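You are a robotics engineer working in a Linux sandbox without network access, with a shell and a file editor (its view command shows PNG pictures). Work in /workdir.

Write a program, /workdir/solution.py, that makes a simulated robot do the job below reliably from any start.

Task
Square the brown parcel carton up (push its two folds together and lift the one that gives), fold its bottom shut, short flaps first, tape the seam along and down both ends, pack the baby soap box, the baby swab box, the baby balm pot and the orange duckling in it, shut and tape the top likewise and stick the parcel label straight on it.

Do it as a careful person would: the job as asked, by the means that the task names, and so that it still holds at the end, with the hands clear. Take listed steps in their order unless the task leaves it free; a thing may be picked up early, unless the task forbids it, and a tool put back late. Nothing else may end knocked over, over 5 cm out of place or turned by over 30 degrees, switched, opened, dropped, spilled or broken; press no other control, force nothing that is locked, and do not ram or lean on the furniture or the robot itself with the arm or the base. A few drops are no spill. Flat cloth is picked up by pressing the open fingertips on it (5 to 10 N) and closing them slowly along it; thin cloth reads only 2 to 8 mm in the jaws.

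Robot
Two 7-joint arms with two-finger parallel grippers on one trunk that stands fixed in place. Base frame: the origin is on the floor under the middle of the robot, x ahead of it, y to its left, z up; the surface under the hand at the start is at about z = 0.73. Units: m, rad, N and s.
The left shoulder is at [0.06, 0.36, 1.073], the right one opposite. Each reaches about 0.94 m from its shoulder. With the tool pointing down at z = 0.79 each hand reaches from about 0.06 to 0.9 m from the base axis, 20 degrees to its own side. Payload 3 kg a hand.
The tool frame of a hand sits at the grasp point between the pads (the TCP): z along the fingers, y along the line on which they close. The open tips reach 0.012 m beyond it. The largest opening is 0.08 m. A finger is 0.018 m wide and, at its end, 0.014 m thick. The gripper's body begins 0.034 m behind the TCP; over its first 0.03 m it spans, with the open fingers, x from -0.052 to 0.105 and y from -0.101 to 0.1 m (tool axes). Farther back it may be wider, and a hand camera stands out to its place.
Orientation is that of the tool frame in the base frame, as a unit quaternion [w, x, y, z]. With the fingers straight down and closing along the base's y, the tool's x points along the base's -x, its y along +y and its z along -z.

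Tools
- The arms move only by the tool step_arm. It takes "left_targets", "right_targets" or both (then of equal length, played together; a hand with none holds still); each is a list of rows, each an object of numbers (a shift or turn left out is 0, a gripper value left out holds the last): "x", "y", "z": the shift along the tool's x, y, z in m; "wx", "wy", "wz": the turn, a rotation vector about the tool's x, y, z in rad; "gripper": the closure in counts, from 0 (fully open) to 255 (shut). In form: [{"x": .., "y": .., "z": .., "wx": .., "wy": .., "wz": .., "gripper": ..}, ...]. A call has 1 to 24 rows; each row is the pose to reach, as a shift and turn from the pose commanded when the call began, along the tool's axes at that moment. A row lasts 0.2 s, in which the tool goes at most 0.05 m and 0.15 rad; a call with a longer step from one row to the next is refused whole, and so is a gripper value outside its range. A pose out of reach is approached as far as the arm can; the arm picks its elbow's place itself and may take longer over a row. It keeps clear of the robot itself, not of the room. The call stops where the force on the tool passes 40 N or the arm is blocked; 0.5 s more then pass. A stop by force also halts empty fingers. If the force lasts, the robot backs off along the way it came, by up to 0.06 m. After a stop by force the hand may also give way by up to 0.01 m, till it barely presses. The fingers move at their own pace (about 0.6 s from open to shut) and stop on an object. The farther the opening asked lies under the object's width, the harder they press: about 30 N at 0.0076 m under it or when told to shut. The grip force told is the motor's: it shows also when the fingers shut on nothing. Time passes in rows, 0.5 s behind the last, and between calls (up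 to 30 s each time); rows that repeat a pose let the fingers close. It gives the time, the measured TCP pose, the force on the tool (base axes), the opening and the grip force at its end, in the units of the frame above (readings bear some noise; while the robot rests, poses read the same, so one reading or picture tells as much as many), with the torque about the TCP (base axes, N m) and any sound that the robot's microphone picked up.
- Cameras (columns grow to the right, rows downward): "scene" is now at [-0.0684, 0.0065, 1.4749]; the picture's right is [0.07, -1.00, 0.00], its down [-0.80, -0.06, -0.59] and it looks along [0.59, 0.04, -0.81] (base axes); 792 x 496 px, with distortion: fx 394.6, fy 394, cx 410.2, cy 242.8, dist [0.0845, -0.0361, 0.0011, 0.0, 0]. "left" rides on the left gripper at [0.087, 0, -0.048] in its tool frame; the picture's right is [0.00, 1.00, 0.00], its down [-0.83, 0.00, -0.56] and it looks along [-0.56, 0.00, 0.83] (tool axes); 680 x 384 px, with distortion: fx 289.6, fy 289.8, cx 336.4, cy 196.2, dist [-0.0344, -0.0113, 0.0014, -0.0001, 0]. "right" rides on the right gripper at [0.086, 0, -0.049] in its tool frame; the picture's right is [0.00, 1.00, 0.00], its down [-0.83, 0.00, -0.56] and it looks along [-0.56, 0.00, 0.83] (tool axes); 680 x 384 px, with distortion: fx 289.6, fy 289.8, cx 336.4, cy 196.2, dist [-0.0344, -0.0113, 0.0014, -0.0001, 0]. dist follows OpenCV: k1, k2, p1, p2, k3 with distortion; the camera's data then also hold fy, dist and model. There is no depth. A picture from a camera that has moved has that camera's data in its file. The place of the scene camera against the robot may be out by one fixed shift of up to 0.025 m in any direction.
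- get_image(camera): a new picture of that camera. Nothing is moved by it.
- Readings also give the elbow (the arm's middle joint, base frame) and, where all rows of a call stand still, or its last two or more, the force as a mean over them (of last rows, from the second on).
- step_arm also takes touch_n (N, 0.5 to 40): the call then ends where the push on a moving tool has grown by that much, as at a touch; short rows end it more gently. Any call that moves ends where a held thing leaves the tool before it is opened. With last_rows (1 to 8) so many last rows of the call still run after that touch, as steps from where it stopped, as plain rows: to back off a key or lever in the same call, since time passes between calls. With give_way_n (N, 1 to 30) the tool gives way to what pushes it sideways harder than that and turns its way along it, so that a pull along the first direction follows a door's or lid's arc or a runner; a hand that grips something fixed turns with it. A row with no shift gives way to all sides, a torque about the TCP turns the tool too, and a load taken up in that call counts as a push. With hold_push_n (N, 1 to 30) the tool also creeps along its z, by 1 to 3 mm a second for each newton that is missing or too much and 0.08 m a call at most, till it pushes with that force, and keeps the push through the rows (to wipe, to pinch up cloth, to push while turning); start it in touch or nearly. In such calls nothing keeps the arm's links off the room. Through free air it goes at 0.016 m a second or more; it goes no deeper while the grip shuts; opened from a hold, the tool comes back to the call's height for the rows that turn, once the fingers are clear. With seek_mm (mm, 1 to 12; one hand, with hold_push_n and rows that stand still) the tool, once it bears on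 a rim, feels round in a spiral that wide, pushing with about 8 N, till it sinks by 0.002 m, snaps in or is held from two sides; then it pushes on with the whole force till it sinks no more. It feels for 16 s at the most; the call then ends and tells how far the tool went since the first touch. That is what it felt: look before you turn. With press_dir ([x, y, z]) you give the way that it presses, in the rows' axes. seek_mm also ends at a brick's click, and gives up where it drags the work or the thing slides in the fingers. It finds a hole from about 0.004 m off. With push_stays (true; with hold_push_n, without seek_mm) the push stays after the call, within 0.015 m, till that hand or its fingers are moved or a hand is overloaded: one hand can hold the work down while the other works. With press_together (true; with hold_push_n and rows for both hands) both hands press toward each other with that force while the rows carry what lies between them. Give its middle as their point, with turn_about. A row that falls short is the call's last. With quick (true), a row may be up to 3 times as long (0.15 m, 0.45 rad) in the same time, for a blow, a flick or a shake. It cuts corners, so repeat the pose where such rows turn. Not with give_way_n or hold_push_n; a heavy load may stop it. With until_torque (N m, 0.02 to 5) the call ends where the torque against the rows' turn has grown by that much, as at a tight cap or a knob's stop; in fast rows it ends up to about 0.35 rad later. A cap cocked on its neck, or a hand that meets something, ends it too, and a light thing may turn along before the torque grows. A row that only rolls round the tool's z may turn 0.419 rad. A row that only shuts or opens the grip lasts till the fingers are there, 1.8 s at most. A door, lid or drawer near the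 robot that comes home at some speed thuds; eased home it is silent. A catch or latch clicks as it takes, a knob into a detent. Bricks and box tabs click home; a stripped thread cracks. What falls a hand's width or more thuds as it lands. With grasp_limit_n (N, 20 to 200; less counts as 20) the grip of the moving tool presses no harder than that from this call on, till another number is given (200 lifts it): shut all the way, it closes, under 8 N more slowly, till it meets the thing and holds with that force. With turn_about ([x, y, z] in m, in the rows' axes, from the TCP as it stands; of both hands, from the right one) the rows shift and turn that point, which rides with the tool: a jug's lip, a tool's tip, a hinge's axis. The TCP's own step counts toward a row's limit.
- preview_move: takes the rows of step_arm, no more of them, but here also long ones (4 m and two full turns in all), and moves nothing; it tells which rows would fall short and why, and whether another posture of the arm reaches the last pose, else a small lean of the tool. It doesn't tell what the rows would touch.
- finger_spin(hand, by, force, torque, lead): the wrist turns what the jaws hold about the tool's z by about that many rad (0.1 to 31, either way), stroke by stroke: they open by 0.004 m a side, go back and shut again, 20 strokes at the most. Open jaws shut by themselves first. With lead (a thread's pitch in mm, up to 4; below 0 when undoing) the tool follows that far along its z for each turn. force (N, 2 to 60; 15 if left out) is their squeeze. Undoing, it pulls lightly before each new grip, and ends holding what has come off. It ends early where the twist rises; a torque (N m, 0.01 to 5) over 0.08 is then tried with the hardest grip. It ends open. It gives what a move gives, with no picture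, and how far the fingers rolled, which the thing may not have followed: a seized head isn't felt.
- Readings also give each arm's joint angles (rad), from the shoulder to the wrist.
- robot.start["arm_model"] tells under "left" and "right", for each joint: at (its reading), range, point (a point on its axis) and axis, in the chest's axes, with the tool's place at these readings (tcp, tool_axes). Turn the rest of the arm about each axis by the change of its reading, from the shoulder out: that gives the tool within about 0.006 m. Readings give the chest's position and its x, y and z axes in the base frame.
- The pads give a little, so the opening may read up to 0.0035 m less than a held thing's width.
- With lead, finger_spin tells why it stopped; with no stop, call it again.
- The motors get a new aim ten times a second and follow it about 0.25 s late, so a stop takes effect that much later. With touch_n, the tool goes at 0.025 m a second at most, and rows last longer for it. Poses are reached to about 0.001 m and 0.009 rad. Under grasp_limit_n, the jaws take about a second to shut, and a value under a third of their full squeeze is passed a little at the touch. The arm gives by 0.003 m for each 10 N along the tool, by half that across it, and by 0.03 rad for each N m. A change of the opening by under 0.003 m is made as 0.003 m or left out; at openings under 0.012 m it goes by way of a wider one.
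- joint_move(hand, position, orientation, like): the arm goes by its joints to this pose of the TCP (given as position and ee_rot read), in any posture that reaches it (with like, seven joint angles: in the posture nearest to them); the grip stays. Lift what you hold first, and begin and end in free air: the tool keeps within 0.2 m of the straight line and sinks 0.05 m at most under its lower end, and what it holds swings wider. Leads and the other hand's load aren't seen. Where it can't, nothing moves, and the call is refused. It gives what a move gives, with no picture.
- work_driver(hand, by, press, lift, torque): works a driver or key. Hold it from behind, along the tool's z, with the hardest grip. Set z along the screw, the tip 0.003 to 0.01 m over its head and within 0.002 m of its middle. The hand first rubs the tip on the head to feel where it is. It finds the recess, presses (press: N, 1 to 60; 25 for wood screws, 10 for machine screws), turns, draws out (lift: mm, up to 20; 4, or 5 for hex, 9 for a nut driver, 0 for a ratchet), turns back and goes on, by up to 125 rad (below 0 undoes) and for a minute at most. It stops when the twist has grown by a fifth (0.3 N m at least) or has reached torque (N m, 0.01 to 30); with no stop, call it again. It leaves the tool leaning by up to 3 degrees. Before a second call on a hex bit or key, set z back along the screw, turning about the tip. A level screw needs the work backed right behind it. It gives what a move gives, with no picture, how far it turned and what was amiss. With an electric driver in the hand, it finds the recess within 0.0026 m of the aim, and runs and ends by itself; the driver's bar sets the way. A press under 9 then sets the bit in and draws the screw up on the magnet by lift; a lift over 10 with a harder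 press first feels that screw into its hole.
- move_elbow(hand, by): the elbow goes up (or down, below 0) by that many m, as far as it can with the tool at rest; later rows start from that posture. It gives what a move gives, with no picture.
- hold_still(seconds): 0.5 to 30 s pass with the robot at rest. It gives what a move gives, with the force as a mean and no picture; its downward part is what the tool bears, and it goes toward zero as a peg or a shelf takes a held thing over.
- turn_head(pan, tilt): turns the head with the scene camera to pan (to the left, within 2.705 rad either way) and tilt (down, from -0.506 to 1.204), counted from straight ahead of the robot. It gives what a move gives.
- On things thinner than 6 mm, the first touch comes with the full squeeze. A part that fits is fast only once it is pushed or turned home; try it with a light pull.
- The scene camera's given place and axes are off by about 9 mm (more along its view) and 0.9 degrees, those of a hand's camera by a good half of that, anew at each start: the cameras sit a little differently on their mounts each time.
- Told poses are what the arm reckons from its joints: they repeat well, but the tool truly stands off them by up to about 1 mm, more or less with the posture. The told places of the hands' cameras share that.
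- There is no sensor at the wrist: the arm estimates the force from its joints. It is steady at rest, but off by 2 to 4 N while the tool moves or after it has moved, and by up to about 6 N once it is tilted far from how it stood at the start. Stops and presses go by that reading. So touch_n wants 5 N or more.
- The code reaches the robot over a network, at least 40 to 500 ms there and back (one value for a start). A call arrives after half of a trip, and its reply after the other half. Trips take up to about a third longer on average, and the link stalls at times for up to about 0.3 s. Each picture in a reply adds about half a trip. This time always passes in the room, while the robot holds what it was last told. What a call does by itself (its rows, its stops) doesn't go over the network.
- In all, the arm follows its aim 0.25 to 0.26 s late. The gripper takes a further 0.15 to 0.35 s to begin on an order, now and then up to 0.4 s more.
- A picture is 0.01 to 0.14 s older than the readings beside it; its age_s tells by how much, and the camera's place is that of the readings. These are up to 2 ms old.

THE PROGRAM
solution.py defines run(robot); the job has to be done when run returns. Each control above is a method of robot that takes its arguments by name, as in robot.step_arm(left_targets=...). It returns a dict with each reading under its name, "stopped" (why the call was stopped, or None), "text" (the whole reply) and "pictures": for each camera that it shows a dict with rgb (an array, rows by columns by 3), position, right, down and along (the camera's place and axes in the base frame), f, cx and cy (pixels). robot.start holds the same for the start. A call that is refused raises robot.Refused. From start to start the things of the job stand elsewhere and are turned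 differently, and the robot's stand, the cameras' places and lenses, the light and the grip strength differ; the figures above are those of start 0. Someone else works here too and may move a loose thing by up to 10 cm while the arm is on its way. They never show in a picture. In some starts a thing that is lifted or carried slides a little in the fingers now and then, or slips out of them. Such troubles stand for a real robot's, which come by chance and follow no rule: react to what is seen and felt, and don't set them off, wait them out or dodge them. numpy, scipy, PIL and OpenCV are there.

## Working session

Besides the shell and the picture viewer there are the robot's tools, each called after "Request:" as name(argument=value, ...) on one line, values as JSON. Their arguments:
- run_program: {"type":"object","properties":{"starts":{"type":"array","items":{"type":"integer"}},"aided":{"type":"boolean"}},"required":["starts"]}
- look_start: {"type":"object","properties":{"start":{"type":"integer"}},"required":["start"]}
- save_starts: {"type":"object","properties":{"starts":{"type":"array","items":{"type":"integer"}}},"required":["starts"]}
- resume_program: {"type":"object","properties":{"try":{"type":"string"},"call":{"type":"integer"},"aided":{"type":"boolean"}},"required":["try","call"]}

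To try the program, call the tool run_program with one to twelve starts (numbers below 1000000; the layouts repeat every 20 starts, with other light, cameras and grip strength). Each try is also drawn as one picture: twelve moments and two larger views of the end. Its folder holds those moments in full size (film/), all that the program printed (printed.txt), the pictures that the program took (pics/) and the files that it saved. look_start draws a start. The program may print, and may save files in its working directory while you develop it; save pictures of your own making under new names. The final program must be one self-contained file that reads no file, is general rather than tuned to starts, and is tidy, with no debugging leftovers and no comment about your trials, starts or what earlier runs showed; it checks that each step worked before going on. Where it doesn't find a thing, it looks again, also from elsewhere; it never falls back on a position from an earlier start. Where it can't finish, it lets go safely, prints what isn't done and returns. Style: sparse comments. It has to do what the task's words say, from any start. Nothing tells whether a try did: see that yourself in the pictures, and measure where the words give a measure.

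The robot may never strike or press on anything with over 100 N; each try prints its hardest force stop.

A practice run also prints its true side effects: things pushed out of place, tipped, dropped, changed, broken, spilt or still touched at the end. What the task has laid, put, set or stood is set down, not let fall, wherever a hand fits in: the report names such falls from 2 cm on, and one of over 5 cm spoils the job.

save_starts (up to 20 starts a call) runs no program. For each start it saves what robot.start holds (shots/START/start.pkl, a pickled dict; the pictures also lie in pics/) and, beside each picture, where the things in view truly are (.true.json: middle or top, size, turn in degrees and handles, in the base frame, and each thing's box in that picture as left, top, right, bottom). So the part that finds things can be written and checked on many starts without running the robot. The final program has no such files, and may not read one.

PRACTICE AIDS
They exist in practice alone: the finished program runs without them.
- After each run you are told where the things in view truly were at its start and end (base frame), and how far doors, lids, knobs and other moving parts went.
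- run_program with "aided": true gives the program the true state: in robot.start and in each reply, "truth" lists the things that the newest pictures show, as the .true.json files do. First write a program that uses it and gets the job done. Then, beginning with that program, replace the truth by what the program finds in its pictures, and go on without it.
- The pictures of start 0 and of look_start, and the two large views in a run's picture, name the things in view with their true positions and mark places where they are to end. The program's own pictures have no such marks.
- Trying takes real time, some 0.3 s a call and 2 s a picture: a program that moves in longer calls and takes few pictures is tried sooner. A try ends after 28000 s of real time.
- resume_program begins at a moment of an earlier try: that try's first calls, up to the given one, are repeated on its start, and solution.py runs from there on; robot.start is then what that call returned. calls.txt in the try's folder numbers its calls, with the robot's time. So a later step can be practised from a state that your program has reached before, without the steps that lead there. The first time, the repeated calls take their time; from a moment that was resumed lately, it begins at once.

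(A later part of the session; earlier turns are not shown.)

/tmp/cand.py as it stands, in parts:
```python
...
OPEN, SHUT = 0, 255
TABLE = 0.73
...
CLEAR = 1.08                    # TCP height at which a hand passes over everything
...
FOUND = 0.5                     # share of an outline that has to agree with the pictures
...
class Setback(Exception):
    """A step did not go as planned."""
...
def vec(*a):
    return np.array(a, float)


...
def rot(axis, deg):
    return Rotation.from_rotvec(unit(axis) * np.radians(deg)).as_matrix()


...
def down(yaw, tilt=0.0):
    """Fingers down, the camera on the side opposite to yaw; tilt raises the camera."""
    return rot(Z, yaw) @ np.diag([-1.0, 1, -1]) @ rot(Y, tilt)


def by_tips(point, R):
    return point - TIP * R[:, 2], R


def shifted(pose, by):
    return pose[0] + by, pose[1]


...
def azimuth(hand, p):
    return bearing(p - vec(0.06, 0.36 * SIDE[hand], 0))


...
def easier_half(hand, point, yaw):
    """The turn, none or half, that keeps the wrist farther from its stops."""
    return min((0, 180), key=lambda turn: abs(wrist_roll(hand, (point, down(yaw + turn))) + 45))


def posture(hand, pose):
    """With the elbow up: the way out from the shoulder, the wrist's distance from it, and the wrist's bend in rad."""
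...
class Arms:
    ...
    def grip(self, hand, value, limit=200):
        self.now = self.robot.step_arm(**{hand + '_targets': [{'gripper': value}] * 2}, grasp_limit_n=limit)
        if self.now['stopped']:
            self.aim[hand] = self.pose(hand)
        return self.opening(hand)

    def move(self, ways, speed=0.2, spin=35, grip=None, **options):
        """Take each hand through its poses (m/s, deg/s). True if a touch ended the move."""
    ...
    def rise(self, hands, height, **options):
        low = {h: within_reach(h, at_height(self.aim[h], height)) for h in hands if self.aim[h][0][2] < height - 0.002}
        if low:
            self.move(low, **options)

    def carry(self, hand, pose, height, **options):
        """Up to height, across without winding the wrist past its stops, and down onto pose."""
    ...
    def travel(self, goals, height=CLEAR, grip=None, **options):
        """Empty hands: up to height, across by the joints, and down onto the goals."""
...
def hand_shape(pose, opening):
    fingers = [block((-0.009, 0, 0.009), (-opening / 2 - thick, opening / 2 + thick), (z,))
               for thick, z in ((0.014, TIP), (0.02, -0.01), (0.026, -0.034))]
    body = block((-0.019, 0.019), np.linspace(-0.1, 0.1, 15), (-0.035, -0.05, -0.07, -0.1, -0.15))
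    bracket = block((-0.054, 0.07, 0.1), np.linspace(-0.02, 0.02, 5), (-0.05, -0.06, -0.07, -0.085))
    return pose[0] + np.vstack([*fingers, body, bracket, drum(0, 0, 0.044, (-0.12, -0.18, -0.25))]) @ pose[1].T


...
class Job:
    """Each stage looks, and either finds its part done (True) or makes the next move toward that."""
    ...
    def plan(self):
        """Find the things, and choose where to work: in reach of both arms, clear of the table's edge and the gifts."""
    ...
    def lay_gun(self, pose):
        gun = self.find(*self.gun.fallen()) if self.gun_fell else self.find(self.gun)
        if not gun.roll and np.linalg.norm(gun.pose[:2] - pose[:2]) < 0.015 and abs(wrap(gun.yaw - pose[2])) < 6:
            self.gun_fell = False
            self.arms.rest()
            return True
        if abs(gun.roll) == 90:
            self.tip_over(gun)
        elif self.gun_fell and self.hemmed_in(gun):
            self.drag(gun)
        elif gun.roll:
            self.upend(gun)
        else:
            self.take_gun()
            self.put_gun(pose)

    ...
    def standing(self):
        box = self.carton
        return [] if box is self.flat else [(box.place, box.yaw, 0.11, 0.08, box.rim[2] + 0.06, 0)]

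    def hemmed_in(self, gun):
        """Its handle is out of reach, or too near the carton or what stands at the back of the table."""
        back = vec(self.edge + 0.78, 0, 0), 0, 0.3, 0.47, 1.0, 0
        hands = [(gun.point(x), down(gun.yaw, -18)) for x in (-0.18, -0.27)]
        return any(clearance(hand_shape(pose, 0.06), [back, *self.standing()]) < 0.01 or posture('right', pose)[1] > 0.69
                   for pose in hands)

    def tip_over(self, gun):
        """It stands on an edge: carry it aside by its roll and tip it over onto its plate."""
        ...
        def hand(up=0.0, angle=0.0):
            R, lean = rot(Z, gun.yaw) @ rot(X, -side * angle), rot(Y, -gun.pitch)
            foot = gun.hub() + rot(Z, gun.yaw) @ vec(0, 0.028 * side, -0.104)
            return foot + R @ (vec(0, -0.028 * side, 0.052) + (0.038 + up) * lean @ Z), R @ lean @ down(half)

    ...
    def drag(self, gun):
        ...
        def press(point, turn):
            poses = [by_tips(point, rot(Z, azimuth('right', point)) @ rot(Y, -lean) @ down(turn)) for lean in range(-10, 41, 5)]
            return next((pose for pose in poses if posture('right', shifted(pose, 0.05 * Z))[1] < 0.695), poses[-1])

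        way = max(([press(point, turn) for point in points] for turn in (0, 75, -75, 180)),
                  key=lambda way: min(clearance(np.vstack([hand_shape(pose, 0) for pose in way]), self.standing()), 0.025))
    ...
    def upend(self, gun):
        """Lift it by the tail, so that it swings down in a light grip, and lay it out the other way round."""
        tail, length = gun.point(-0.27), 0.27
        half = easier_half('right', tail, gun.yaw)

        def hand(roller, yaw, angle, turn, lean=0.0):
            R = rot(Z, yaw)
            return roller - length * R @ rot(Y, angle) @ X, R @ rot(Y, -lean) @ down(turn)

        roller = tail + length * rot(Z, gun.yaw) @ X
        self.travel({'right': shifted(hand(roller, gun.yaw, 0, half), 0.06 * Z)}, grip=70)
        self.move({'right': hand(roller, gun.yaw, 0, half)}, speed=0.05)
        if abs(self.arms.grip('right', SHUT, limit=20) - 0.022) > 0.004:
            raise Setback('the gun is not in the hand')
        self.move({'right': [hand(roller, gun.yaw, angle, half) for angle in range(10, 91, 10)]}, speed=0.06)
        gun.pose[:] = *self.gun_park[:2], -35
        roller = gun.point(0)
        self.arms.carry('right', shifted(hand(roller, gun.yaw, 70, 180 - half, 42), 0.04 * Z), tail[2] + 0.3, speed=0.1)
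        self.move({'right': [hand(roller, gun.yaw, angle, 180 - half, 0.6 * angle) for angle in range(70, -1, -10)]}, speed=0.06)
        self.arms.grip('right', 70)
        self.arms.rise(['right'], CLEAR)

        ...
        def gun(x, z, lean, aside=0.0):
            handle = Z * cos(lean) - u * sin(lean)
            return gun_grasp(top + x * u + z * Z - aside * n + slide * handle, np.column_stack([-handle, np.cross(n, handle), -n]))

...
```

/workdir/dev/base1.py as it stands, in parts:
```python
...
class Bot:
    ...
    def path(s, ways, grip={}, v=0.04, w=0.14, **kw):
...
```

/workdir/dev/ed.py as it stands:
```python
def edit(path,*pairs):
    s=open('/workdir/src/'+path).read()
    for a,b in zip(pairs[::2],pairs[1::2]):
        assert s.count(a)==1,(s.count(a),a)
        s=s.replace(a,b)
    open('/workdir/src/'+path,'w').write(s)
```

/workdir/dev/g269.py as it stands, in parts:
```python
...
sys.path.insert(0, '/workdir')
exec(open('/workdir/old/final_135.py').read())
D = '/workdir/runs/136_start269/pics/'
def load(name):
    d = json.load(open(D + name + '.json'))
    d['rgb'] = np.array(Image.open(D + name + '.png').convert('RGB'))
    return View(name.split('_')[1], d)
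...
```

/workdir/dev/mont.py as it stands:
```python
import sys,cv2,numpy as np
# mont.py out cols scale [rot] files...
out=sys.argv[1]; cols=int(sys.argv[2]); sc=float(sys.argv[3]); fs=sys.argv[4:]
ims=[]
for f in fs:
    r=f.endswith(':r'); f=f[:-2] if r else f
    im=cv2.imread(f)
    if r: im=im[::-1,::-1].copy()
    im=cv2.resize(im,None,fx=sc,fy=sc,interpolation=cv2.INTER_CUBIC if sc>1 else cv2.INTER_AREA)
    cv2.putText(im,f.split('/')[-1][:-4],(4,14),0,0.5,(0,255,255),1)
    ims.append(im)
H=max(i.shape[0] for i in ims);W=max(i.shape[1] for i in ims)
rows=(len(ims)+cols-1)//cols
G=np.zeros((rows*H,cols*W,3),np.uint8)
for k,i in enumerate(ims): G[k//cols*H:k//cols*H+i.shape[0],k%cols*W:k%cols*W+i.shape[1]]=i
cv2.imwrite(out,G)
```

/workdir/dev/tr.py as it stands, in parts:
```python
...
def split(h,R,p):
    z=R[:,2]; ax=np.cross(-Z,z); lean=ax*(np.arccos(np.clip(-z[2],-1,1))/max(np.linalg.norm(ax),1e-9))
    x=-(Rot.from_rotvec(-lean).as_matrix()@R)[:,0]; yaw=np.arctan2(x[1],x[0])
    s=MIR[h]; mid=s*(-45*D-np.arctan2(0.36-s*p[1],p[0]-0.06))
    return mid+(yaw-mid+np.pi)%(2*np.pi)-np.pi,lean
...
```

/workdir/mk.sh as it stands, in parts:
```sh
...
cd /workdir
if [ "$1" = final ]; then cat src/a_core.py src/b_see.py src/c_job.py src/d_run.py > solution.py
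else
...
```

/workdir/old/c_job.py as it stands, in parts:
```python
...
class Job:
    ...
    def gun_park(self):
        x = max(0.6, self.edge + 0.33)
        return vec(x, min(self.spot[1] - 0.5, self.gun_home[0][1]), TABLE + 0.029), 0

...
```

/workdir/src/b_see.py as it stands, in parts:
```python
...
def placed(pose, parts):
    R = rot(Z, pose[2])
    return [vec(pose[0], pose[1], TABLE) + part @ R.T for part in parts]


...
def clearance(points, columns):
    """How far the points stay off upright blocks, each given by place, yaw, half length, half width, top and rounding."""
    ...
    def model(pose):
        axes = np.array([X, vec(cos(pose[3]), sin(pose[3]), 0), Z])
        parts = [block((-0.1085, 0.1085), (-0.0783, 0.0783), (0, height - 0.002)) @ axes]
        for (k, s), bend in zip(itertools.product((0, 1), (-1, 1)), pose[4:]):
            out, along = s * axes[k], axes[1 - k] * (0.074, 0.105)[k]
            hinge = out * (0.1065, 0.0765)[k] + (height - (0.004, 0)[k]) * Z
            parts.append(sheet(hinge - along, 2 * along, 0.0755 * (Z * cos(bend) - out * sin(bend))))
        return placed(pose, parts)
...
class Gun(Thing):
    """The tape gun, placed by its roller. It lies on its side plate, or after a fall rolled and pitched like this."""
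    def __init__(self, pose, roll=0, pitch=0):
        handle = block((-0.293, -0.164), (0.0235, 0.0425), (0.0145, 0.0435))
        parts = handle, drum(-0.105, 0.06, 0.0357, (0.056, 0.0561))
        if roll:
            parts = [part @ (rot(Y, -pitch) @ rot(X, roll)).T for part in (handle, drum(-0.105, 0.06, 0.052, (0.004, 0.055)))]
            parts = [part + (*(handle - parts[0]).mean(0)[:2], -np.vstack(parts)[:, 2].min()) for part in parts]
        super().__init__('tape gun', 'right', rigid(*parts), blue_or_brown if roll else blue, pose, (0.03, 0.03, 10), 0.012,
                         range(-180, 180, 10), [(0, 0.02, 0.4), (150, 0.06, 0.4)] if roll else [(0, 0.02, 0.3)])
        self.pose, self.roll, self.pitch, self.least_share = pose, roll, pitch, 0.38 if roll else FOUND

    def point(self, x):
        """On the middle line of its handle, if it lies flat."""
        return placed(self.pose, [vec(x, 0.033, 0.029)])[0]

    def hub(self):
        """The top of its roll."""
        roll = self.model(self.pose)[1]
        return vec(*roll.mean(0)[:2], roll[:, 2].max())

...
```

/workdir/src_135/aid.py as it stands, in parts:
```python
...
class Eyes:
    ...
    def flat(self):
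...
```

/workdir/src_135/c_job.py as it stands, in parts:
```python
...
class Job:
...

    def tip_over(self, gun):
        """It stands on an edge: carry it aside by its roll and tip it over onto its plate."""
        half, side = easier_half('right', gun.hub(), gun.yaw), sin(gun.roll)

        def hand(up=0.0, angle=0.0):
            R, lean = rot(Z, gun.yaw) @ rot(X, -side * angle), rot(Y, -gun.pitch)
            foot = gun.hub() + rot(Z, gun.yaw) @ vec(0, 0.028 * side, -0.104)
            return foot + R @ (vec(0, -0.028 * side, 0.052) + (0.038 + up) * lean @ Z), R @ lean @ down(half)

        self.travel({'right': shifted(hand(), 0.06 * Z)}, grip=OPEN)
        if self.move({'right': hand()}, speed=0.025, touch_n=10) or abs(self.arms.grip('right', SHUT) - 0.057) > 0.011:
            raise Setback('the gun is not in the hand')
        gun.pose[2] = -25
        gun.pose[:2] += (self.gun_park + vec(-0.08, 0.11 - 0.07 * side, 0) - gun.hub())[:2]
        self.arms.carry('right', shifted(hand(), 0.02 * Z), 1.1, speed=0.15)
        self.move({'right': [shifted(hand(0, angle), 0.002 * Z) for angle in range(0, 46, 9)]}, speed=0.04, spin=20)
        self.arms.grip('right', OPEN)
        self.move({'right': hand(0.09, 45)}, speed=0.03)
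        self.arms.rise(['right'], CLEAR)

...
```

```bash
cd /workdir && python3 - <<'EOF'
import sys; sys.path.insert(0,'dev')
from ed import edit
edit('b_see.py', '''        """On the middle line of its handle, if it lies flat."""
        return placed(self.pose, [vec(x, 0.033, 0.029)])[0]
''', '''        """On the middle line of its handle."""
        return self.model(self.pose)[0].mean(0) + (x + 0.2285) * self.axes() @ X
''', '''    def point(self, x):
''', '''    def axes(self):
        return rot(Z, self.yaw) @ rot(Y, -self.pitch)

    def point(self, x):
''')
edit('c_job.py', '''        if abs(gun.roll) == 90:
            self.tip_over(gun)
        elif self.gun_fell and self.hemmed_in(gun):
''', '''        if gun.on_edge and posture('right', (gun.hub(), gun.axes() @ down(0)))[1] > 0.24:
            self.tip_over(gun)
        elif self.gun_fell and not gun.on_edge and self.hemmed_in(gun):
''',
'''        return any(clearance(hand_shape(pose, 0.06), [back, *self.standing()]) < 0.01 or posture('right', pose)[1] > 0.69
                   for pose in hands)
''', '''        return not all(clearance(hand_shape(pose, 0.06), [back, *self.standing()]) > 0.01 and 0.23 < posture('right', pose)[1] < 0.69
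                       for pose in hands)
''',
'''            poses = [by_tips(point, rot(Z, azimuth('right', point)) @ rot(Y, -lean) @ down(turn)) for lean in range(-10, 41, 5)]
            return next((pose for pose in poses if posture('right', shifted(pose, 0.05 * Z))[1] < 0.695), poses[-1])
''', '''            poses = [by_tips(point, rot(Z, azimuth('right', point)) @ rot(Y, -lean) @ down(turn))
                     for lean in (*range(-10, -41, -5), *range(-5, 41, 5))]
            return next((pose for pose in poses if 0.23 < posture('right', shifted(pose, 0.05 * Z))[1] < 0.695), poses[-1])
''',
'''        self.move({'right': hand(roller, gun.yaw, 0, half)}, speed=0.05)
        if abs(self.arms.grip('right', SHUT, limit=20) - 0.022) > 0.004:
            raise Setback('the gun is not in the hand')
        self.move({'right': [hand(roller, gun.yaw, angle, half) for angle in range(10, 91, 10)]}, speed=0.06)
        gun.pose[:] = *self.gun_park[:2], -35
        roller = gun.point(0)
        self.arms.carry('right', shifted(hand(roller, gun.yaw, 70, 180 - half, 42), 0.04 * Z), tail[2] + 0.3, speed=0.1)
''', '''        self.move({'right': hand(roller, gun.yaw, 0, half)}, speed=0.05)
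        if not 0.018 < self.arms.grip('right', SHUT, limit=20) < 0.034:
            raise Setback('the gun is not in the hand')
        arc = [hand(roller, gun.yaw, angle, half) for angle in range(10, 91, 10)]
        aside = vec(self.tape_spot[0] - 0.05, self.tape_spot[1] - 0.3, TABLE + 0.3), arc[0][1]
        self.move({'right': aside if gun.on_edge else arc}, speed=0.06)
        gun.pose[:] = *self.gun_park[:2], -35
        roller = self.gun.point(0)
        self.arms.carry('right', shifted(hand(roller, gun.yaw, 70, 180 - half, 42), 0.04 * Z), TABLE + 0.33, speed=0.1)
''')
edit('b_see.py', '''        self.pose, self.roll, self.pitch, self.least_share = pose, roll, pitch, 0.38 if roll else FOUND
''', '''        self.pose, self.roll, self.pitch, self.on_edge = pose, roll, pitch, abs(roll) == 90
        self.least_share = 0.38 if roll else FOUND
''')
EOF
grep -n "def placed" -A8 src/b_see.py; grep -n "def rigid" -A4 src/b_see.py; cat dev/drop.py
cat src/a_core.py src/b_see.py src/c_job.py src/d_run.py > /tmp/cand.py
sed -e 's#/workdir/old/final_135.py#/tmp/cand.py#' dev/g269.py | sed -n '1,/^print(.edge/p' > dev/s269.py
cat >> dev/s269.py <<'EOF'
import pickle
class R: start = pickle.load(open(glob.glob('/workdir/shots/*/start.pkl')[0], 'rb'))
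job = Job(R)
job.eyes.survey = lambda: sv
job.plan()
for k in 'edge spot tape_spot flip_spot gun_home gun_park'.split(): print(k, np.round(getattr(job, k), 3))
job.inverted.pose[:] = *job.tape_spot[:2], 30, 90, 90, 90, 90, 90
job.gun.pose = vec(0.53, -0.26, 0); job.gun_fell = True
things = dict(flat=job.flat, inverted=job.inverted, upright=job.upright, gun=job.gun, label=job.label, **{g.name: g for g in job.gifts})
st = dict(poses={k: t.pose.copy() for k, t in things.items()}, carton='inverted', errors=err,
          attrs={k: v for k, v in job.__dict__.items() if isinstance(v, (np.ndarray, float, bool, int, set, dict)) or k == 'board'})
pickle.dump(st, open('/workdir/runs/136_start269/state_4_240.pkl', 'wb'))
pickle.dump(st, open('/workdir/runs/136_start269/state_4_234.pkl', 'wb'))
for lie in ((0, 0), (180, 0), (-90, -43), (-90, 21), (90, 0)):
    g = Gun(vec(0.14, -0.263, -171), *lie); print(lie, g.point(-0.27).round(3), placed(g.pose, [vec(-0.27, 0.033, 0.029)])[0].round(3))
EOF
python3 dev/s269.py && ./mk.sh 4 4 3 runs/136_start269/state_4_240.pkl
```

```text
22:def placed(pose, parts):
23-    R = rot(Z, pose[2])
24-    return [vec(pose[0], pose[1], TABLE) + part @ R.T for part in parts]
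25-
26-
27-def rigid(*parts):
28-    return lambda pose: placed(pose, parts)
29-
30-
27:def rigid(*parts):
28-    return lambda pose: placed(pose, parts)
29-
30-
31-def clearance(points, columns):
def _install(job):
    import traceback
    rng=np.random.default_rng(int(abs(job.arms.pose('left')[0][1]+job.arms.pose('right')[0][0])*1e5)+getattr(job,'seed',0))
    robot=job.arms.robot; step=robot.step_arm; st=dict(done=False,back=rng.random()<0.35,z=rng.random())
    def drop(**k):
        fs=traceback.extract_stack(); names=[f.name for f in fs]
        if not st['done'] and job.armed and 'tape' in names and 'right_targets' in k and 'roll' in names:
            line=[f for f in fs if f.name=='tape'][-1].line
            if ('0.22)' in line if st['back'] else '0.25)' in line):
                p,R=job.arms.aim['right']; rows=k['right_targets']
                high=[i for i,r in enumerate(rows) if (p+R@vec(r['x'],r['y'],r['z']))[2]>0.98]
                if high:
                    i=high[int(st['z']*len(high))]; st['done']=True
                    rs=rows[:i+1][-24:]; step(right_targets=rs); job.arms.now=r=step(right_targets=[dict(gripper=60)]*2)
                    job.arms.aim['right']=job.arms.pose('right'); job.arms.now=step(right_targets=[dict(gripper=255)]*2)
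                    print('DROP', 'back' if st['back'] else 'out', job.arms.aim['right'][0].round(2))
                    raise Slip('dropped')
        return step(**k)
    robot.step_arm=drop
_install(job)
edge 0.23600000000000002
edge 0.236
spot [ 0.46 -0.16  0.  ]
tape_spot [ 0.49  -0.159  0.   ]
flip_spot [ 0.48 -0.16  0.  ]
gun_home [ 0.596 -0.437 10.774]
gun_park [ 0.65 -0.66  0.  ]
(0, 0) [ 0.412 -0.253  0.759] [ 0.412 -0.253  0.759]
(180, 0) [ 0.412 -0.253  0.756] [ 0.412 -0.253  0.759]
(-90, -43) [ 0.401 -0.255  0.914] [ 0.412 -0.253  0.759]
(-90, 21) [ 0.409 -0.254  0.748] [ 0.412 -0.253  0.759]
(90, 0) [ 0.412 -0.253  0.755] [ 0.412 -0.253  0.759]
resume at call 240
```

Request:
resume_program(try="136_start269", call=240, aided=true)

```text
start 269: the program ran to its end; ended at 637 s after 77 calls; force stops 0; side effects: pc gun is still touched; picture: runs/137_start269/film.png
truly, at the start (base frame, m): brown parcel carton middle [0.401, -0.064, 0.732], turned -32.0 degrees; baby soap box middle [0.337, 0.271, 0.754], turned 4.0 degrees; brown parcel carton inside top [0.375, -0.106, 0.808], turned -32.0 degrees; baby swab box middle [0.457, 0.201, 0.759], turned 14.0 degrees; baby balm pot middle [0.351, 0.184, 0.758], turned -80.0 degrees; orange duckling middle [0.442, 0.288, 0.761], turned -150.0 degrees; parcel label middle [0.589, 0.231, 0.805], turned -87.0 degrees; label feeder middle [0.615, 0.233, 0.767], turned -87.0 degrees; brown parcel carton back wall middle [0.529, -0.142, 0.741], turned to 178.0 degrees (shut 90.0, open 0.0); brown parcel carton back bottom flap middle [0.48, -0.222, 0.741], turned to 0.0 degrees (shut 90.0, open 0.0); brown parcel carton back top flap middle [0.578, -0.062, 0.741], turned to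 0.0 degrees (shut 90.0, open 0.0); gift board middle [0.398, 0.237, 0.734], turned -80.0 degrees; brown parcel carton front bottom flap middle [0.352, -0.144, 0.732], turned to 0.0 degrees (shut 90.0, open 0.0); brown parcel carton left wall middle [0.375, -0.048, 0.738], turned to 2.0 degrees (shut 90.0, open 0.0); brown parcel carton left bottom flap middle [0.328, -0.125, 0.738], turned to 0.0 degrees (shut 90.0, open 0.0); blue tape gun middle [0.446, -0.416, 0.759], turned 10.0 degrees
truly, at the end (base frame, m): brown parcel carton middle [0.459, -0.089, 0.861], turned -150.0 degrees; baby soap box middle [0.337, 0.271, 0.754], turned 4.0 degrees; brown parcel carton inside top [0.497, -0.155, 0.911], turned -150.0 degrees; baby swab box middle [0.457, 0.201, 0.759], turned 14.0 degrees; baby balm pot middle [0.351, 0.184, 0.758], turned -80.0 degrees; orange duckling middle [0.442, 0.288, 0.761], turned -150.0 degrees; parcel label middle [0.589, 0.231, 0.805], turned -87.0 degrees; brown parcel carton right wall middle [0.405, -0.209, 0.861], turned to 90.0 degrees (shut 90.0, open 0.0); brown parcel carton right bottom flap middle [0.438, -0.19, 0.912], turned to 91.6 degrees (shut 90.0, open 0.0); brown parcel carton back bottom flap middle [0.517, -0.189, 0.917], turned to 90.5 degrees (shut 90.0, open 0.0); brown parcel carton back wall middle [0.536, -0.222, 0.861], turned to 90.0 degrees (shut 90.0, open 0.0); brown parcel carton right top flap middle [0.406, -0.209, 0.772], turned to 0.7 degrees (shut 90.0, open 0.0); brown parcel carton front bottom flap middle [0.478, -0.122, 0.917], turned to 90.5 degrees (shut 90.0, open 0.0); blue tape gun middle [0.317, -0.271, 0.815], turned -168.0 degrees; brown parcel carton left bottom flap middle [0.557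, -0.121, 0.912], turned to 91.5 degrees (shut 90.0, open 0.0); brown parcel carton front top flap middle [0.459, -0.089, 0.768], turned to 0.5 degrees (shut 90.0, open 0.0)
truly, parts that move: brown parcel carton back wall turns from 90 (shut) to 0 (open) degrees: 178 at the start, 45 to 178 on the way, 90 at the end; brown parcel carton back bottom flap turns from 90 (shut) to 0 (open) degrees: 0 at the start, -13.6 to 90.5 on the way, 90.5 at the end; brown parcel carton back top flap turns from 90 (shut) to 0 (open) degrees: 0 at the start, -0.4 to 2.6 on the way, 1.2 at the end; brown parcel carton front bottom flap turns from 90 (shut) to 0 (open) degrees: 0 at the start, -0.9 to 90.5 on the way, 90.5 at the end; brown parcel carton left wall turns from 90 (shut) to 0 (open) degrees: 2 at the start, 2 to 135 on the way, 90 at the end; brown parcel carton left bottom flap turns from 90 (shut) to 0 (open) degrees: 0 at the start, 0 to 114.3 on the way, 91.5 at the end; brown parcel carton left top flap turns from 90 (shut) to 0 (open) degrees: 0 at the start, -1.5 to 0 on the way, -1.3 at the end; brown parcel carton front top flap turns from 90 (shut) to 0 (open) degrees: 0 at the start, -0.4 to 2 on the way, 0.5 at the end
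While trying to tape the bottom: the gun is not in the hand
    at 255 step:1809 seal:1412 lay_gun:995 upend:1089
While trying to tape the bottom: the gun is not in the hand
    at 275 step:1809 seal:1412 lay_gun:995 upend:1089
While trying to tape the bottom: the gun is not in the hand
    at 295 step:1809 seal:1412 lay_gun:995 upend:1089
While trying to tape the bottom: the gun is not in the hand
    at 315 step:1809 seal:1412 lay_gun:995 upend:1089
```

```bash
cd /workdir && ls runs/137_start269 runs/137_start269/pics | tr '\n' ' '; cat runs/137_start269/*.txt | grep -v " s " | head -30; python3 - <<'EOF'
import json,glob,numpy as np
f=glob.glob('/workdir/runs/137_start269/*.jsonl')+glob.glob('/workdir/runs/137_start269/log*')
print(f)
for l in open(f[0]):
    if not l.startswith('{'): print(l.rstrip()); continue
    d=json.loads(l)
    if 249<=d['n']<=260: t=d['tool']['right']; print(d['n'],d['m'],d['at'],t[0],t[1],t[3],t[4],t[5],d['stopped'])
EOF
ls runs/137_start269/pics/*right.png | tail -3; python3 dev/mont.py /tmp/m.png 2 1.0 $(ls runs/137_start269/pics/*right.png | tail -1) $(ls runs/137_start269/film/* | tail -1)
```

```text
runs/137_start269: calls.txt film film.png full.txt log.jsonl pics printed.txt solution.py state_4_240.pkl state_4_260.pkl state_4_280.pkl state_4_300.pkl  runs/137_start269/pics: 284_right.json 284_right.png 286_right.json 286_right.png 289_right.json 289_right.png 293_right.json 293_right.png 305_right.json 305_right.png 308_right.json 308_right.png 311_right.json 311_right.png 314_right.json 314_right.png 327_right.json 327_right.png 329_right.json 329_right.png 332_right.json 332_right.png 335_right.json 335_right.png 348_right.json 348_right.png 350_right.json 350_right.png 353_right.json 353_right.png 356_right.json 356_right.png 361_left.json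 361_left.png 362_right.json 362_right.png == 4 tape the bottom call 240 t=501
  245 find carton 0.496 -0.156 30 89 90 90 88 83 err 0 -0 0 -1 -2 -2 -2 -8 share 0.75
  251 find gun 0.140 -0.266 -171 err -29 -20 0 share 0.72
    at 255 step:1809 seal:1412 lay_gun:995 upend:1089
== 4 tape the bottom call 260 t=536
  265 find carton 0.497 -0.156 31 88 90 89 85 77 err 1 -1 1 -2 -2 -3 -5 -14 share 0.68
  271 find gun 0.141 -0.269 -170 err -28 -21 0 share 0.66
    at 275 step:1809 seal:1412 lay_gun:995 upend:1089
== 4 tape the bottom call 280 t=572
  285 find carton 0.498 -0.155 31 88 90 88 84 79 err 1 0 1 -2 -1 -4 -7 -12 share 0.68
  291 find gun 0.140 -0.270 -169 err -29 -23 1 share 0.73
    at 295 step:1809 seal:1412 lay_gun:995 upend:1089
== 4 tape the bottom call 300 t=608
  305 find carton 0.497 -0.156 31 89 91 88 86 83 err 1 -0 1 -1 -1 -3 -5 -7 share 0.74
  311 find gun 0.141 -0.273 -168 err -28 -23 1 share 0.68
    at 315 step:1809 seal:1412 lay_gun:995 upend:1089
While trying to tape the bottom: the gun is not in the hand
    at 255 step:1809 seal:1412 lay_gun:995 upend:1089
While trying to tape the bottom: the gun is not in the hand
    at 275 step:1809 seal:1412 lay_gun:995 upend:1089
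While trying to tape the bottom: the gun is not in the hand
    at 295 step:1809 seal:1412 lay_gun:995 upend:1089
While trying to tape the bottom: the gun is not in the hand
    at 315 step:1809 seal:1412 lay_gun:995 upend:1089
['/workdir/runs/137_start269/log.jsonl', '/workdir/runs/137_start269/log.jsonl']
249 step_arm lay_gun:985>find:804>look:775 [0.3957, -0.2536, 1.0803] [-0.216, -0.001, 0.976, -0.002] 0.08 [0.6, 0.8, 0.8] 0.1 None
250 joint_move lay_gun:985>find:804>look:775 [0.3833, -0.2313, 1.0809] [0.042, 0.952, -0.255, 0.165] 0.08 [1.1, 0.0, 0.6] 0.1 None
251 get_image find:804>look:776>snap:767 [0.3833, -0.2313, 1.0809] [0.042, 0.952, -0.255, 0.165] 0.08 [1.1, 0.0, 0.6] 0.1 None
252 joint_move seal:1412>lay_gun:995>upend:1086 [0.4012, -0.2574, 1.0799] [0.002, -0.078, 0.997, -0.001] 0.08 [0.5, -0.3, 0.6] 0.1 None
253 step_arm seal:1412>lay_gun:995>upend:1086 [0.4008, -0.2581, 0.9746] [0.002, -0.078, 0.997, -0.001] 0.058 [0.6, 0.4, 1.9] 0.0 None
254 step_arm seal:1412>lay_gun:995>upend:1087 [0.4011, -0.2581, 0.9139] [0.0, -0.078, 0.997, -0.001] 0.058 [1.8, 1.6, 0.6] 0.1 None
255 step_arm seal:1412>lay_gun:995>upend:1088 [0.4012, -0.2581, 0.9139] [0.0, -0.078, 0.997, -0.001] 0.0342 [2.1, 1.1, 0.4] 18.9 None
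256 hold_still let_go:925 [0.4013, -0.2581, 0.9139] [0.0, -0.078, 0.997, -0.001] 0.0342 [2.2, 1.5, 0.4] 18.4 None
257 step_arm let_go:939 [0.4013, -0.2583, 0.9139] [0.001, -0.078, 0.997, 0.0] 0.0341 [1.1, 0.1, 0.2] 18.1 stopped in row 2 (right hand): the force on the tool changed by as much as was asked; the commanded pose now lies on the row's line, as far along as the tool got
258 step_arm let_go:940 [0.4014, -0.2581, 0.9139] [0.0, -0.078, 0.997, -0.001] 0.0481 [0.5, 0.8, -0.2] 0.0 None
259 step_arm let_go:942 [0.4013, -0.2582, 1.0799] [0.001, -0.078, 0.997, -0.001] 0.0481 [0.9, 1.6, -0.6] 0.1 None
260 joint_move let_go:942 [0.4202, -0.6201, 1.12] [0.0, 0.0, 1.0, 0.002] 0.0481 [1.6, -0.4, -1.1] 0.0 None
runs/137_start269/pics/353_right.png
runs/137_start269/pics/356_right.png
runs/137_start269/pics/362_right.png
```

View /tmp/m.png

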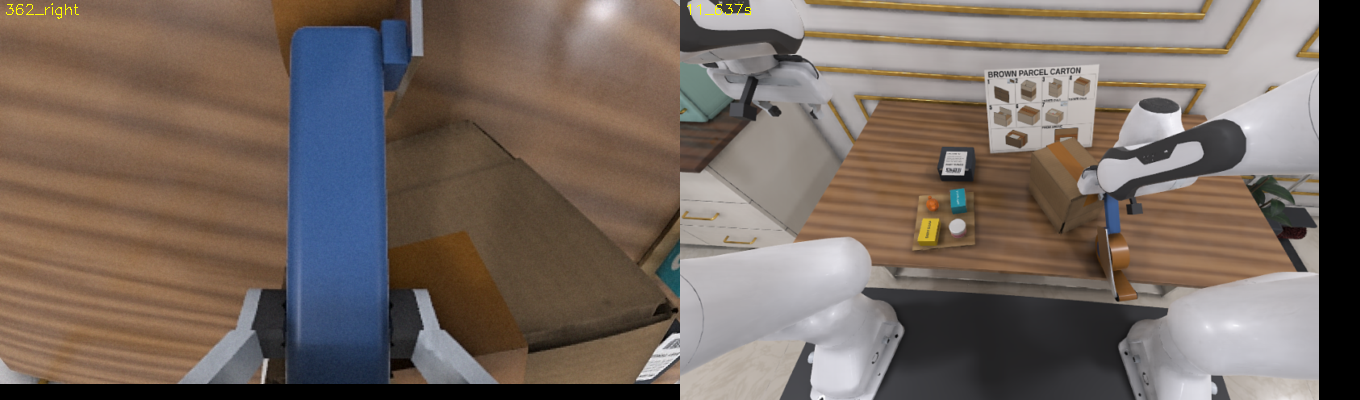

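```bash
cd /workdir && sed -i 's/limit=20) < 0.034:/limit=20) < 0.04:/' src/c_job.py && ./mk.sh 4 4 3 runs/136_start269/state_4_240.pkl
```

```text
resume at call 240
```

Request:
resume_program(try="136_start269", call=240, aided=true)

```text
start 269: the program ran to its end; ended at 811 s after 130 calls; force stops 0; side effects: none; picture: runs/138_start269/film.png
truly, at the start (base frame, m): brown parcel carton middle [0.401, -0.064, 0.732], turned -32.0 degrees; baby soap box middle [0.337, 0.271, 0.754], turned 4.0 degrees; brown parcel carton inside top [0.375, -0.106, 0.808], turned -32.0 degrees; baby swab box middle [0.457, 0.201, 0.759], turned 14.0 degrees; baby balm pot middle [0.351, 0.184, 0.758], turned -80.0 degrees; orange duckling middle [0.442, 0.288, 0.761], turned -150.0 degrees; parcel label middle [0.589, 0.231, 0.805], turned -87.0 degrees; label feeder middle [0.615, 0.233, 0.767], turned -87.0 degrees; brown parcel carton back wall middle [0.529, -0.142, 0.741], turned to 178.0 degrees (shut 90.0, open 0.0); brown parcel carton back bottom flap middle [0.48, -0.222, 0.741], turned to 0.0 degrees (shut 90.0, open 0.0); brown parcel carton back top flap middle [0.578, -0.062, 0.741], turned to 0.0 degrees (shut 90.0, open 0.0); gift board middle [0.398, 0.237, 0.734], turned -80.0 degrees; brown parcel carton front bottom flap middle [0.352, -0.144, 0.732], turned to 0.0 degrees (shut 90.0, open 0.0); brown parcel carton left wall middle [0.375, -0.048, 0.738], turned to 2.0 degrees (shut 90.0, open 0.0); brown parcel carton left bottom flap middle [0.328, -0.125, 0.738], turned to 0.0 degrees (shut 90.0, open 0.0); blue tape gun middle [0.446, -0.416, 0.759], turned 10.0 degrees
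truly, at the end (base frame, m): brown parcel carton middle [0.457, -0.09, 0.861], turned -150.0 degrees; baby soap box middle [0.337, 0.271, 0.754], turned 4.0 degrees; brown parcel carton inside top [0.496, -0.156, 0.911], turned -150.0 degrees; baby swab box middle [0.457, 0.201, 0.759], turned 14.0 degrees; baby balm pot middle [0.351, 0.184, 0.758], turned -80.0 degrees; orange duckling middle [0.442, 0.288, 0.761], turned -150.0 degrees; parcel label middle [0.589, 0.231, 0.805], turned -87.0 degrees; brown parcel carton left bottom flap middle [0.555, -0.122, 0.912], turned to 91.8 degrees (shut 90.0, open 0.0); brown parcel carton back bottom flap middle [0.515, -0.19, 0.917], turned to 90.5 degrees (shut 90.0, open 0.0); brown parcel carton left wall middle [0.588, -0.103, 0.861], turned to 90.0 degrees (shut 90.0, open 0.0); brown parcel carton front bottom flap middle [0.476, -0.123, 0.917], turned to 90.5 degrees (shut 90.0, open 0.0); brown parcel carton back wall middle [0.535, -0.223, 0.861], turned to 90.0 degrees (shut 90.0, open 0.0); brown parcel carton right bottom flap middle [0.436, -0.191, 0.912], turned to 92.0 degrees (shut 90.0, open 0.0); brown parcel carton left top flap middle [0.589, -0.102, 0.772], turned to -1.3 degrees (shut 90.0, open 0.0); brown parcel carton right wall middle [0.404, -0.211, 0.861], turned to 90.0 degrees (shut 90.0, open 0.0); parcel leaflet middle [0.85, -0.068, 0.863], turned -81.0 degrees
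truly, parts that move: brown parcel carton back wall turns from 90 (shut) to 0 (open) degrees: 178 at the start, 90 to 178 on the way, 90 at the end; brown parcel carton back bottom flap turns from 90 (shut) to 0 (open) degrees: 0 at the start, 0 to 90.5 on the way, 90.5 at the end; brown parcel carton back top flap turns from 90 (shut) to 0 (open) degrees: 0 at the start, 0 to 1.3 on the way, 1.3 at the end; brown parcel carton front bottom flap turns from 90 (shut) to 0 (open) degrees: 0 at the start, 0 to 90.5 on the way, 90.5 at the end; brown parcel carton left wall turns from 90 (shut) to 0 (open) degrees: 2 at the start, 2 to 90 on the way, 90 at the end; brown parcel carton left bottom flap turns from 90 (shut) to 0 (open) degrees: 0 at the start, 0 to 91.8 on the way, 91.8 at the end; brown parcel carton right bottom flap turns from 90 (shut) to 0 (open) degrees: 92 at the start, 92 to 92 on the way, 92 at the end; brown parcel carton right wall turns from 90 (shut) to 0 (open) degrees: 90 at the start, 90 to 90 on the way, 90 at the end
While trying to tape the bottom: stopped in row 14 (right hand): the held thing left the tool; the commanded pose is now the measured one
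    at 285 step:1809 seal:1412 lay_gun:995 upend:1096 move:185
done 4 call 370 t=810
```

```bash
cd /workdir && cat runs/138_start269/full.txt
```

```text
== 4 tape the bottom call 240 t=501
  245 find carton 0.495 -0.157 30 89 90 89 84 80 err 0 -1 0 -1 -2 -2 -7 -10 share 0.68
  251 find gun 0.140 -0.266 -171 err -29 -20 -0 share 0.72
== 4 tape the bottom call 262 t=548
  267 find carton 0.496 -0.157 31 88 91 89 84 79 err 1 -0 1 -2 -1 -2 -6 -11 share 0.69
  277 find gun 0.246 -0.294 144 err -9 -12 -1 share 0.84
    at 285 step:1809 seal:1412 lay_gun:995 upend:1096 move:185
== 4 tape the bottom call 288 t=608
  293 find carton 0.495 -0.156 29 90 91 89 86 78 err -0 -0 -1 -0 -1 -3 -4 -12 share 0.71
  315 find gun 0.812 -0.482 133 err -1 0 0 share 0.95
== 4 tape the bottom call 321 t=711
  326 find carton 0.496 -0.156 30 88 91 89 82 82 err 1 1 0 -2 -1 -2 -8 -8 share 0.77
  332 find gun 0.414 -0.415 125 err 2 1 -0 share 0.99
  335 confirm gun 0.414 -0.415 125 err 2 1 -0
== 4 tape the bottom call 345 t=757
  351 find carton 0.496 -0.156 31 88 91 89 88 81 err 1 -0 1 -2 -1 -3 -2 -9 share 0.73
  361 find gun 0.651 -0.660 -0 err 1 -0 -0 share 0.99
== 4 tape the bottom call 362 t=794
  366 find carton 0.496 -0.156 30 89 92 88 85 80 err 1 1 0 -1 -0 -3 -5 -11 share 0.71
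```

View /workdir/runs/138_start269/film.png

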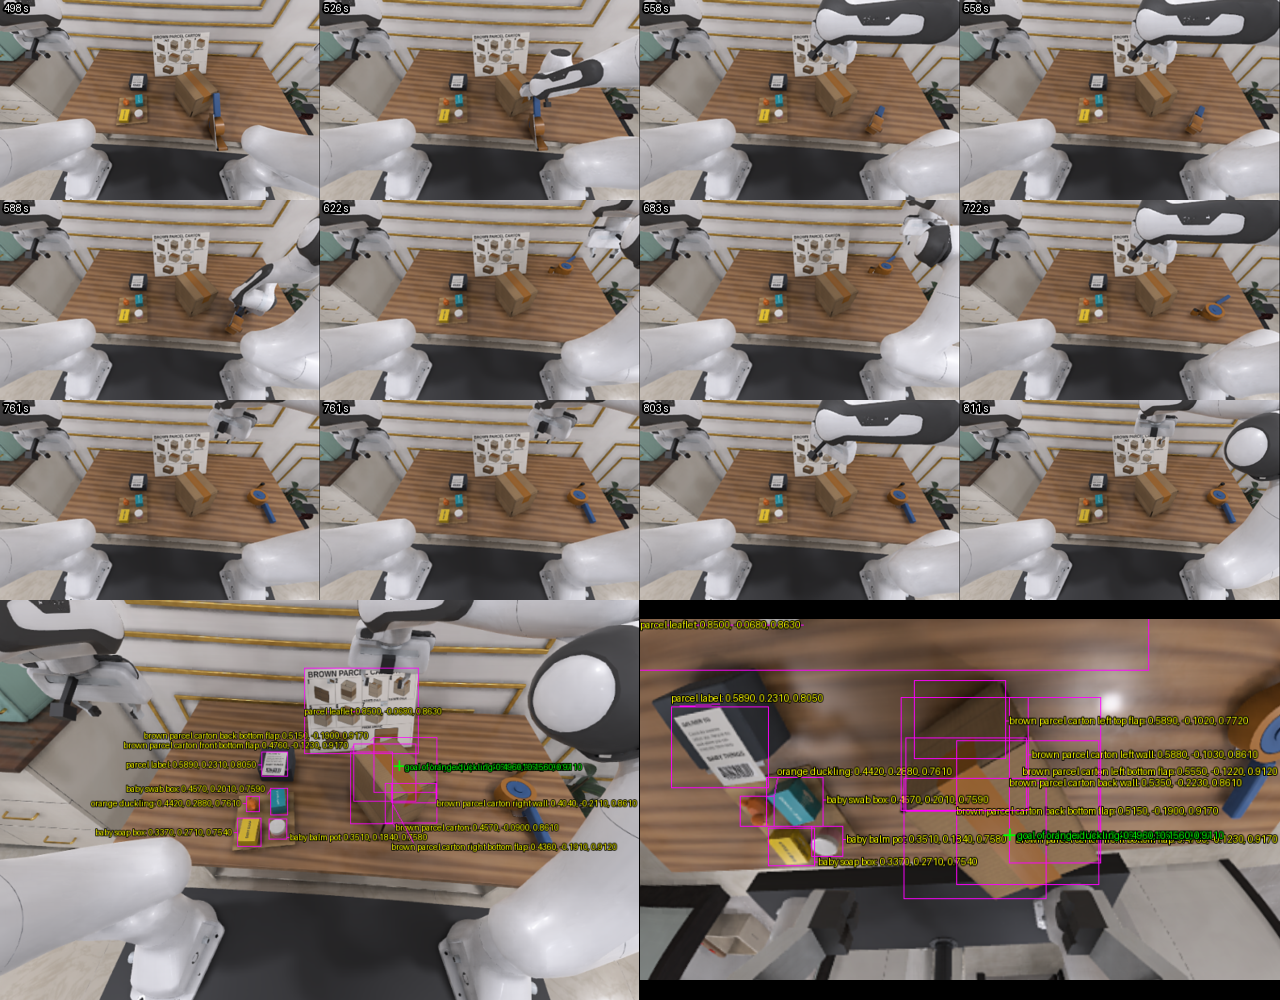

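```bash
cd /workdir && python3 - <<'EOF'
import sys; sys.path.insert(0,'dev')
from ed import edit
edit('c_job.py', '''        if gun.on_edge and posture('right', (gun.hub(), gun.axes() @ down(0)))[1] > 0.24:
            self.tip_over(gun)
        elif self.gun_fell and not gun.on_edge and self.hemmed_in(gun):
''', '''        if gun.on_edge and posture('right', (gun.hub(), gun.axes() @ down(0)))[1] < 0.24:
            self.pull_clear(gun)
        elif gun.on_edge:
            self.tip_over(gun)
        elif self.gun_fell and self.hemmed_in(gun):
''',
'''        if not 0.018 < self.arms.grip('right', SHUT, limit=20) < 0.04:
            raise Setback('the gun is not in the hand')
        arc = [hand(roller, gun.yaw, angle, half) for angle in range(10, 91, 10)]
        aside = vec(self.tape_spot[0] - 0.05, self.tape_spot[1] - 0.3, TABLE + 0.3), arc[0][1]
        self.move({'right': aside if gun.on_edge else arc}, speed=0.06)
        gun.pose[:] = *self.gun_park[:2], -35
        roller = self.gun.point(0)
        self.arms.carry('right', shifted(hand(roller, gun.yaw, 70, 180 - half, 42), 0.04 * Z), TABLE + 0.33, speed=0.1)
''', '''        if abs(self.arms.grip('right', SHUT, limit=20) - 0.022) > 0.004:
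            raise Setback('the gun is not in the hand')
        self.move({'right': [hand(roller, gun.yaw, angle, half) for angle in range(10, 91, 10)]}, speed=0.06)
        gun.pose[:] = *self.gun_park[:2], -35
        roller = gun.point(0)
        self.arms.carry('right', shifted(hand(roller, gun.yaw, 70, 180 - half, 42), 0.04 * Z), tail[2] + 0.3, speed=0.1)
''',
'''    def tip_over(self, gun):
''', '''    def pull_clear(self, gun):
        """It stands on an edge too near the robot: slide it past the carton by its handle."""
        tail, way = gun.point(-0.26), (self.tape_spot + vec(0.03, -0.33, 0) - gun.hub()) * (1, 1, 0)
        grasp = tail, down(gun.yaw + easier_half('right', tail, gun.yaw))
        self.travel({'right': shifted(grasp, 0.06 * Z)}, grip=50)
        if self.move({'right': grasp}, speed=0.025, touch_n=10) or self.arms.grip('right', SHUT) < 0.025:
            raise Setback('the gun is not in the hand')
        self.move({'right': [shifted(grasp, way * (0.15, 0.6, 0)), shifted(grasp, way)]}, speed=0.04)
        gun.pose[:2] += way[:2]
        self.arms.grip('right', 50)
        self.arms.rise(['right'], CLEAR)

    def tip_over(self, gun):
''',
'''        R, lean = rot(Z, gun.yaw) @ rot(X, -side * angle), rot(Y, -gun.pitch)
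''', '''        R, lean = rot(Z, gun.yaw) @ rot(X, -side * angle), rot(Y, -gun.pitch)
''')
edit('b_see.py', '''        return self.model(self.pose)[0].mean(0) + (x + 0.2285) * self.axes() @ X
''', '''        return self.model(self.pose)[0].mean(0) + (x + 0.2285) * self.axes() @ X + (0.003 * Z if self.roll == 180 else 0)
''')
edit('b_see.py', ''' + (0.003 * Z if self.roll == 180 else 0)
''', '''
''')
EOF
./mk.sh 4 4 3 runs/136_start269/state_4_240.pkl
```

```text
resume at call 240
```

Request:
resume_program(try="136_start269", call=240, aided=true)

```text
start 269: the program ran to its end; ended at 719 s after 96 calls; force stops 0; side effects: none; picture: runs/139_start269/film.png
truly, at the start (base frame, m): brown parcel carton middle [0.401, -0.064, 0.732], turned -32.0 degrees; baby soap box middle [0.337, 0.271, 0.754], turned 4.0 degrees; brown parcel carton inside top [0.375, -0.106, 0.808], turned -32.0 degrees; baby swab box middle [0.457, 0.201, 0.759], turned 14.0 degrees; baby balm pot middle [0.351, 0.184, 0.758], turned -80.0 degrees; orange duckling middle [0.442, 0.288, 0.761], turned -150.0 degrees; parcel label middle [0.589, 0.231, 0.805], turned -87.0 degrees; label feeder middle [0.615, 0.233, 0.767], turned -87.0 degrees; brown parcel carton back wall middle [0.529, -0.142, 0.741], turned to 178.0 degrees (shut 90.0, open 0.0); brown parcel carton back bottom flap middle [0.48, -0.222, 0.741], turned to 0.0 degrees (shut 90.0, open 0.0); brown parcel carton back top flap middle [0.578, -0.062, 0.741], turned to 0.0 degrees (shut 90.0, open 0.0); gift board middle [0.398, 0.237, 0.734], turned -80.0 degrees; brown parcel carton front bottom flap middle [0.352, -0.144, 0.732], turned to 0.0 degrees (shut 90.0, open 0.0); brown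 parcel carton left wall middle [0.375, -0.048, 0.738], turned to 2.0 degrees (shut 90.0, open 0.0); brown parcel carton left bottom flap middle [0.328, -0.125, 0.738], turned to 0.0 degrees (shut 90.0, open 0.0); blue tape gun middle [0.446, -0.416, 0.759], turned 10.0 degrees
truly, at the end (base frame, m): brown parcel carton middle [0.457, -0.09, 0.861], turned -150.0 degrees; baby soap box middle [0.337, 0.271, 0.754], turned 4.0 degrees; brown parcel carton inside top [0.496, -0.156, 0.911], turned -150.0 degrees; baby swab box middle [0.457, 0.201, 0.759], turned 14.0 degrees; baby balm pot middle [0.351, 0.184, 0.758], turned -80.0 degrees; orange duckling middle [0.442, 0.288, 0.761], turned -150.0 degrees; parcel label middle [0.589, 0.231, 0.805], turned -87.0 degrees; brown parcel carton left bottom flap middle [0.555, -0.122, 0.912], turned to 91.8 degrees (shut 90.0, open 0.0); brown parcel carton back bottom flap middle [0.515, -0.19, 0.917], turned to 90.5 degrees (shut 90.0, open 0.0); brown parcel carton left wall middle [0.588, -0.102, 0.861], turned to 90.0 degrees (shut 90.0, open 0.0); brown parcel carton front bottom flap middle [0.476, -0.123, 0.917], turned to 90.5 degrees (shut 90.0, open 0.0); brown parcel carton back wall middle [0.535, -0.223, 0.861], turned to 90.0 degrees (shut 90.0, open 0.0); brown parcel carton right bottom flap middle [0.436, -0.191, 0.912], turned to 92.0 degrees (shut 90.0, open 0.0); brown parcel carton left top flap middle [0.589, -0.102, 0.772], turned to -1.3 degrees (shut 90.0, open 0.0); brown parcel carton right wall middle [0.404, -0.21, 0.861], turned to 90.0 degrees (shut 90.0, open 0.0); parcel leaflet middle [0.85, -0.068, 0.863], turned -81.0 degrees
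truly, parts that move: brown parcel carton back wall turns from 90 (shut) to 0 (open) degrees: 178 at the start, 90 to 178 on the way, 90 at the end; brown parcel carton back bottom flap turns from 90 (shut) to 0 (open) degrees: 0 at the start, 0 to 90.5 on the way, 90.5 at the end; brown parcel carton back top flap turns from 90 (shut) to 0 (open) degrees: 0 at the start, 0 to 1.3 on the way, 1.2 at the end; brown parcel carton front bottom flap turns from 90 (shut) to 0 (open) degrees: 0 at the start, 0 to 90.5 on the way, 90.5 at the end; brown parcel carton left wall turns from 90 (shut) to 0 (open) degrees: 2 at the start, 2 to 90 on the way, 90 at the end; brown parcel carton left bottom flap turns from 90 (shut) to 0 (open) degrees: 0 at the start, 0 to 91.8 on the way, 91.8 at the end; brown parcel carton right bottom flap turns from 90 (shut) to 0 (open) degrees: 92 at the start, 92 to 92 on the way, 92 at the end; brown parcel carton right wall turns from 90 (shut) to 0 (open) degrees: 90 at the start, 90 to 90 on the way, 90 at the end
done 4 call 336 t=719
```

```bash
cd /workdir && cat runs/139_start269/full.txt; python3 dev/mont.py /tmp/m.png 4 0.5 runs/139_start269/film/*.png
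```

```text
== 4 tape the bottom call 240 t=501
  245 find carton 0.495 -0.157 30 89 90 90 84 80 err -0 -1 -0 -1 -2 -2 -7 -10 share 0.72
  251 find gun 0.140 -0.267 -171 err -29 -21 0 share 0.67
== 4 tape the bottom call 259 t=542
  264 find carton 0.496 -0.156 30 90 91 89 86 81 err 0 -0 -0 0 -1 -2 -5 -9 share 0.73
  274 find gun 0.503 -0.457 -171 err 3 -16 -0 share 0.77
== 4 tape the bottom call 285 t=606
  289 find carton 0.496 -0.156 30 89 91 89 86 79 err 0 0 0 -1 -1 -3 -5 -11 share 0.75
  299 find gun 0.556 -0.669 -42 err 0 -0 0 share 0.99
  302 confirm gun 0.556 -0.669 -42 err 0 -0 0
== 4 tape the bottom call 311 t=662
  317 find carton 0.496 -0.156 30 90 91 89 83 79 err 0 -0 0 -0 -1 -3 -8 -12 share 0.73
  327 find gun 0.650 -0.661 -0 err 0 -0 -0 share 0.99
== 4 tape the bottom call 328 t=703
  332 find carton 0.496 -0.156 30 89 91 88 87 79 err 1 0 0 -1 -1 -3 -3 -12 share 0.73
```

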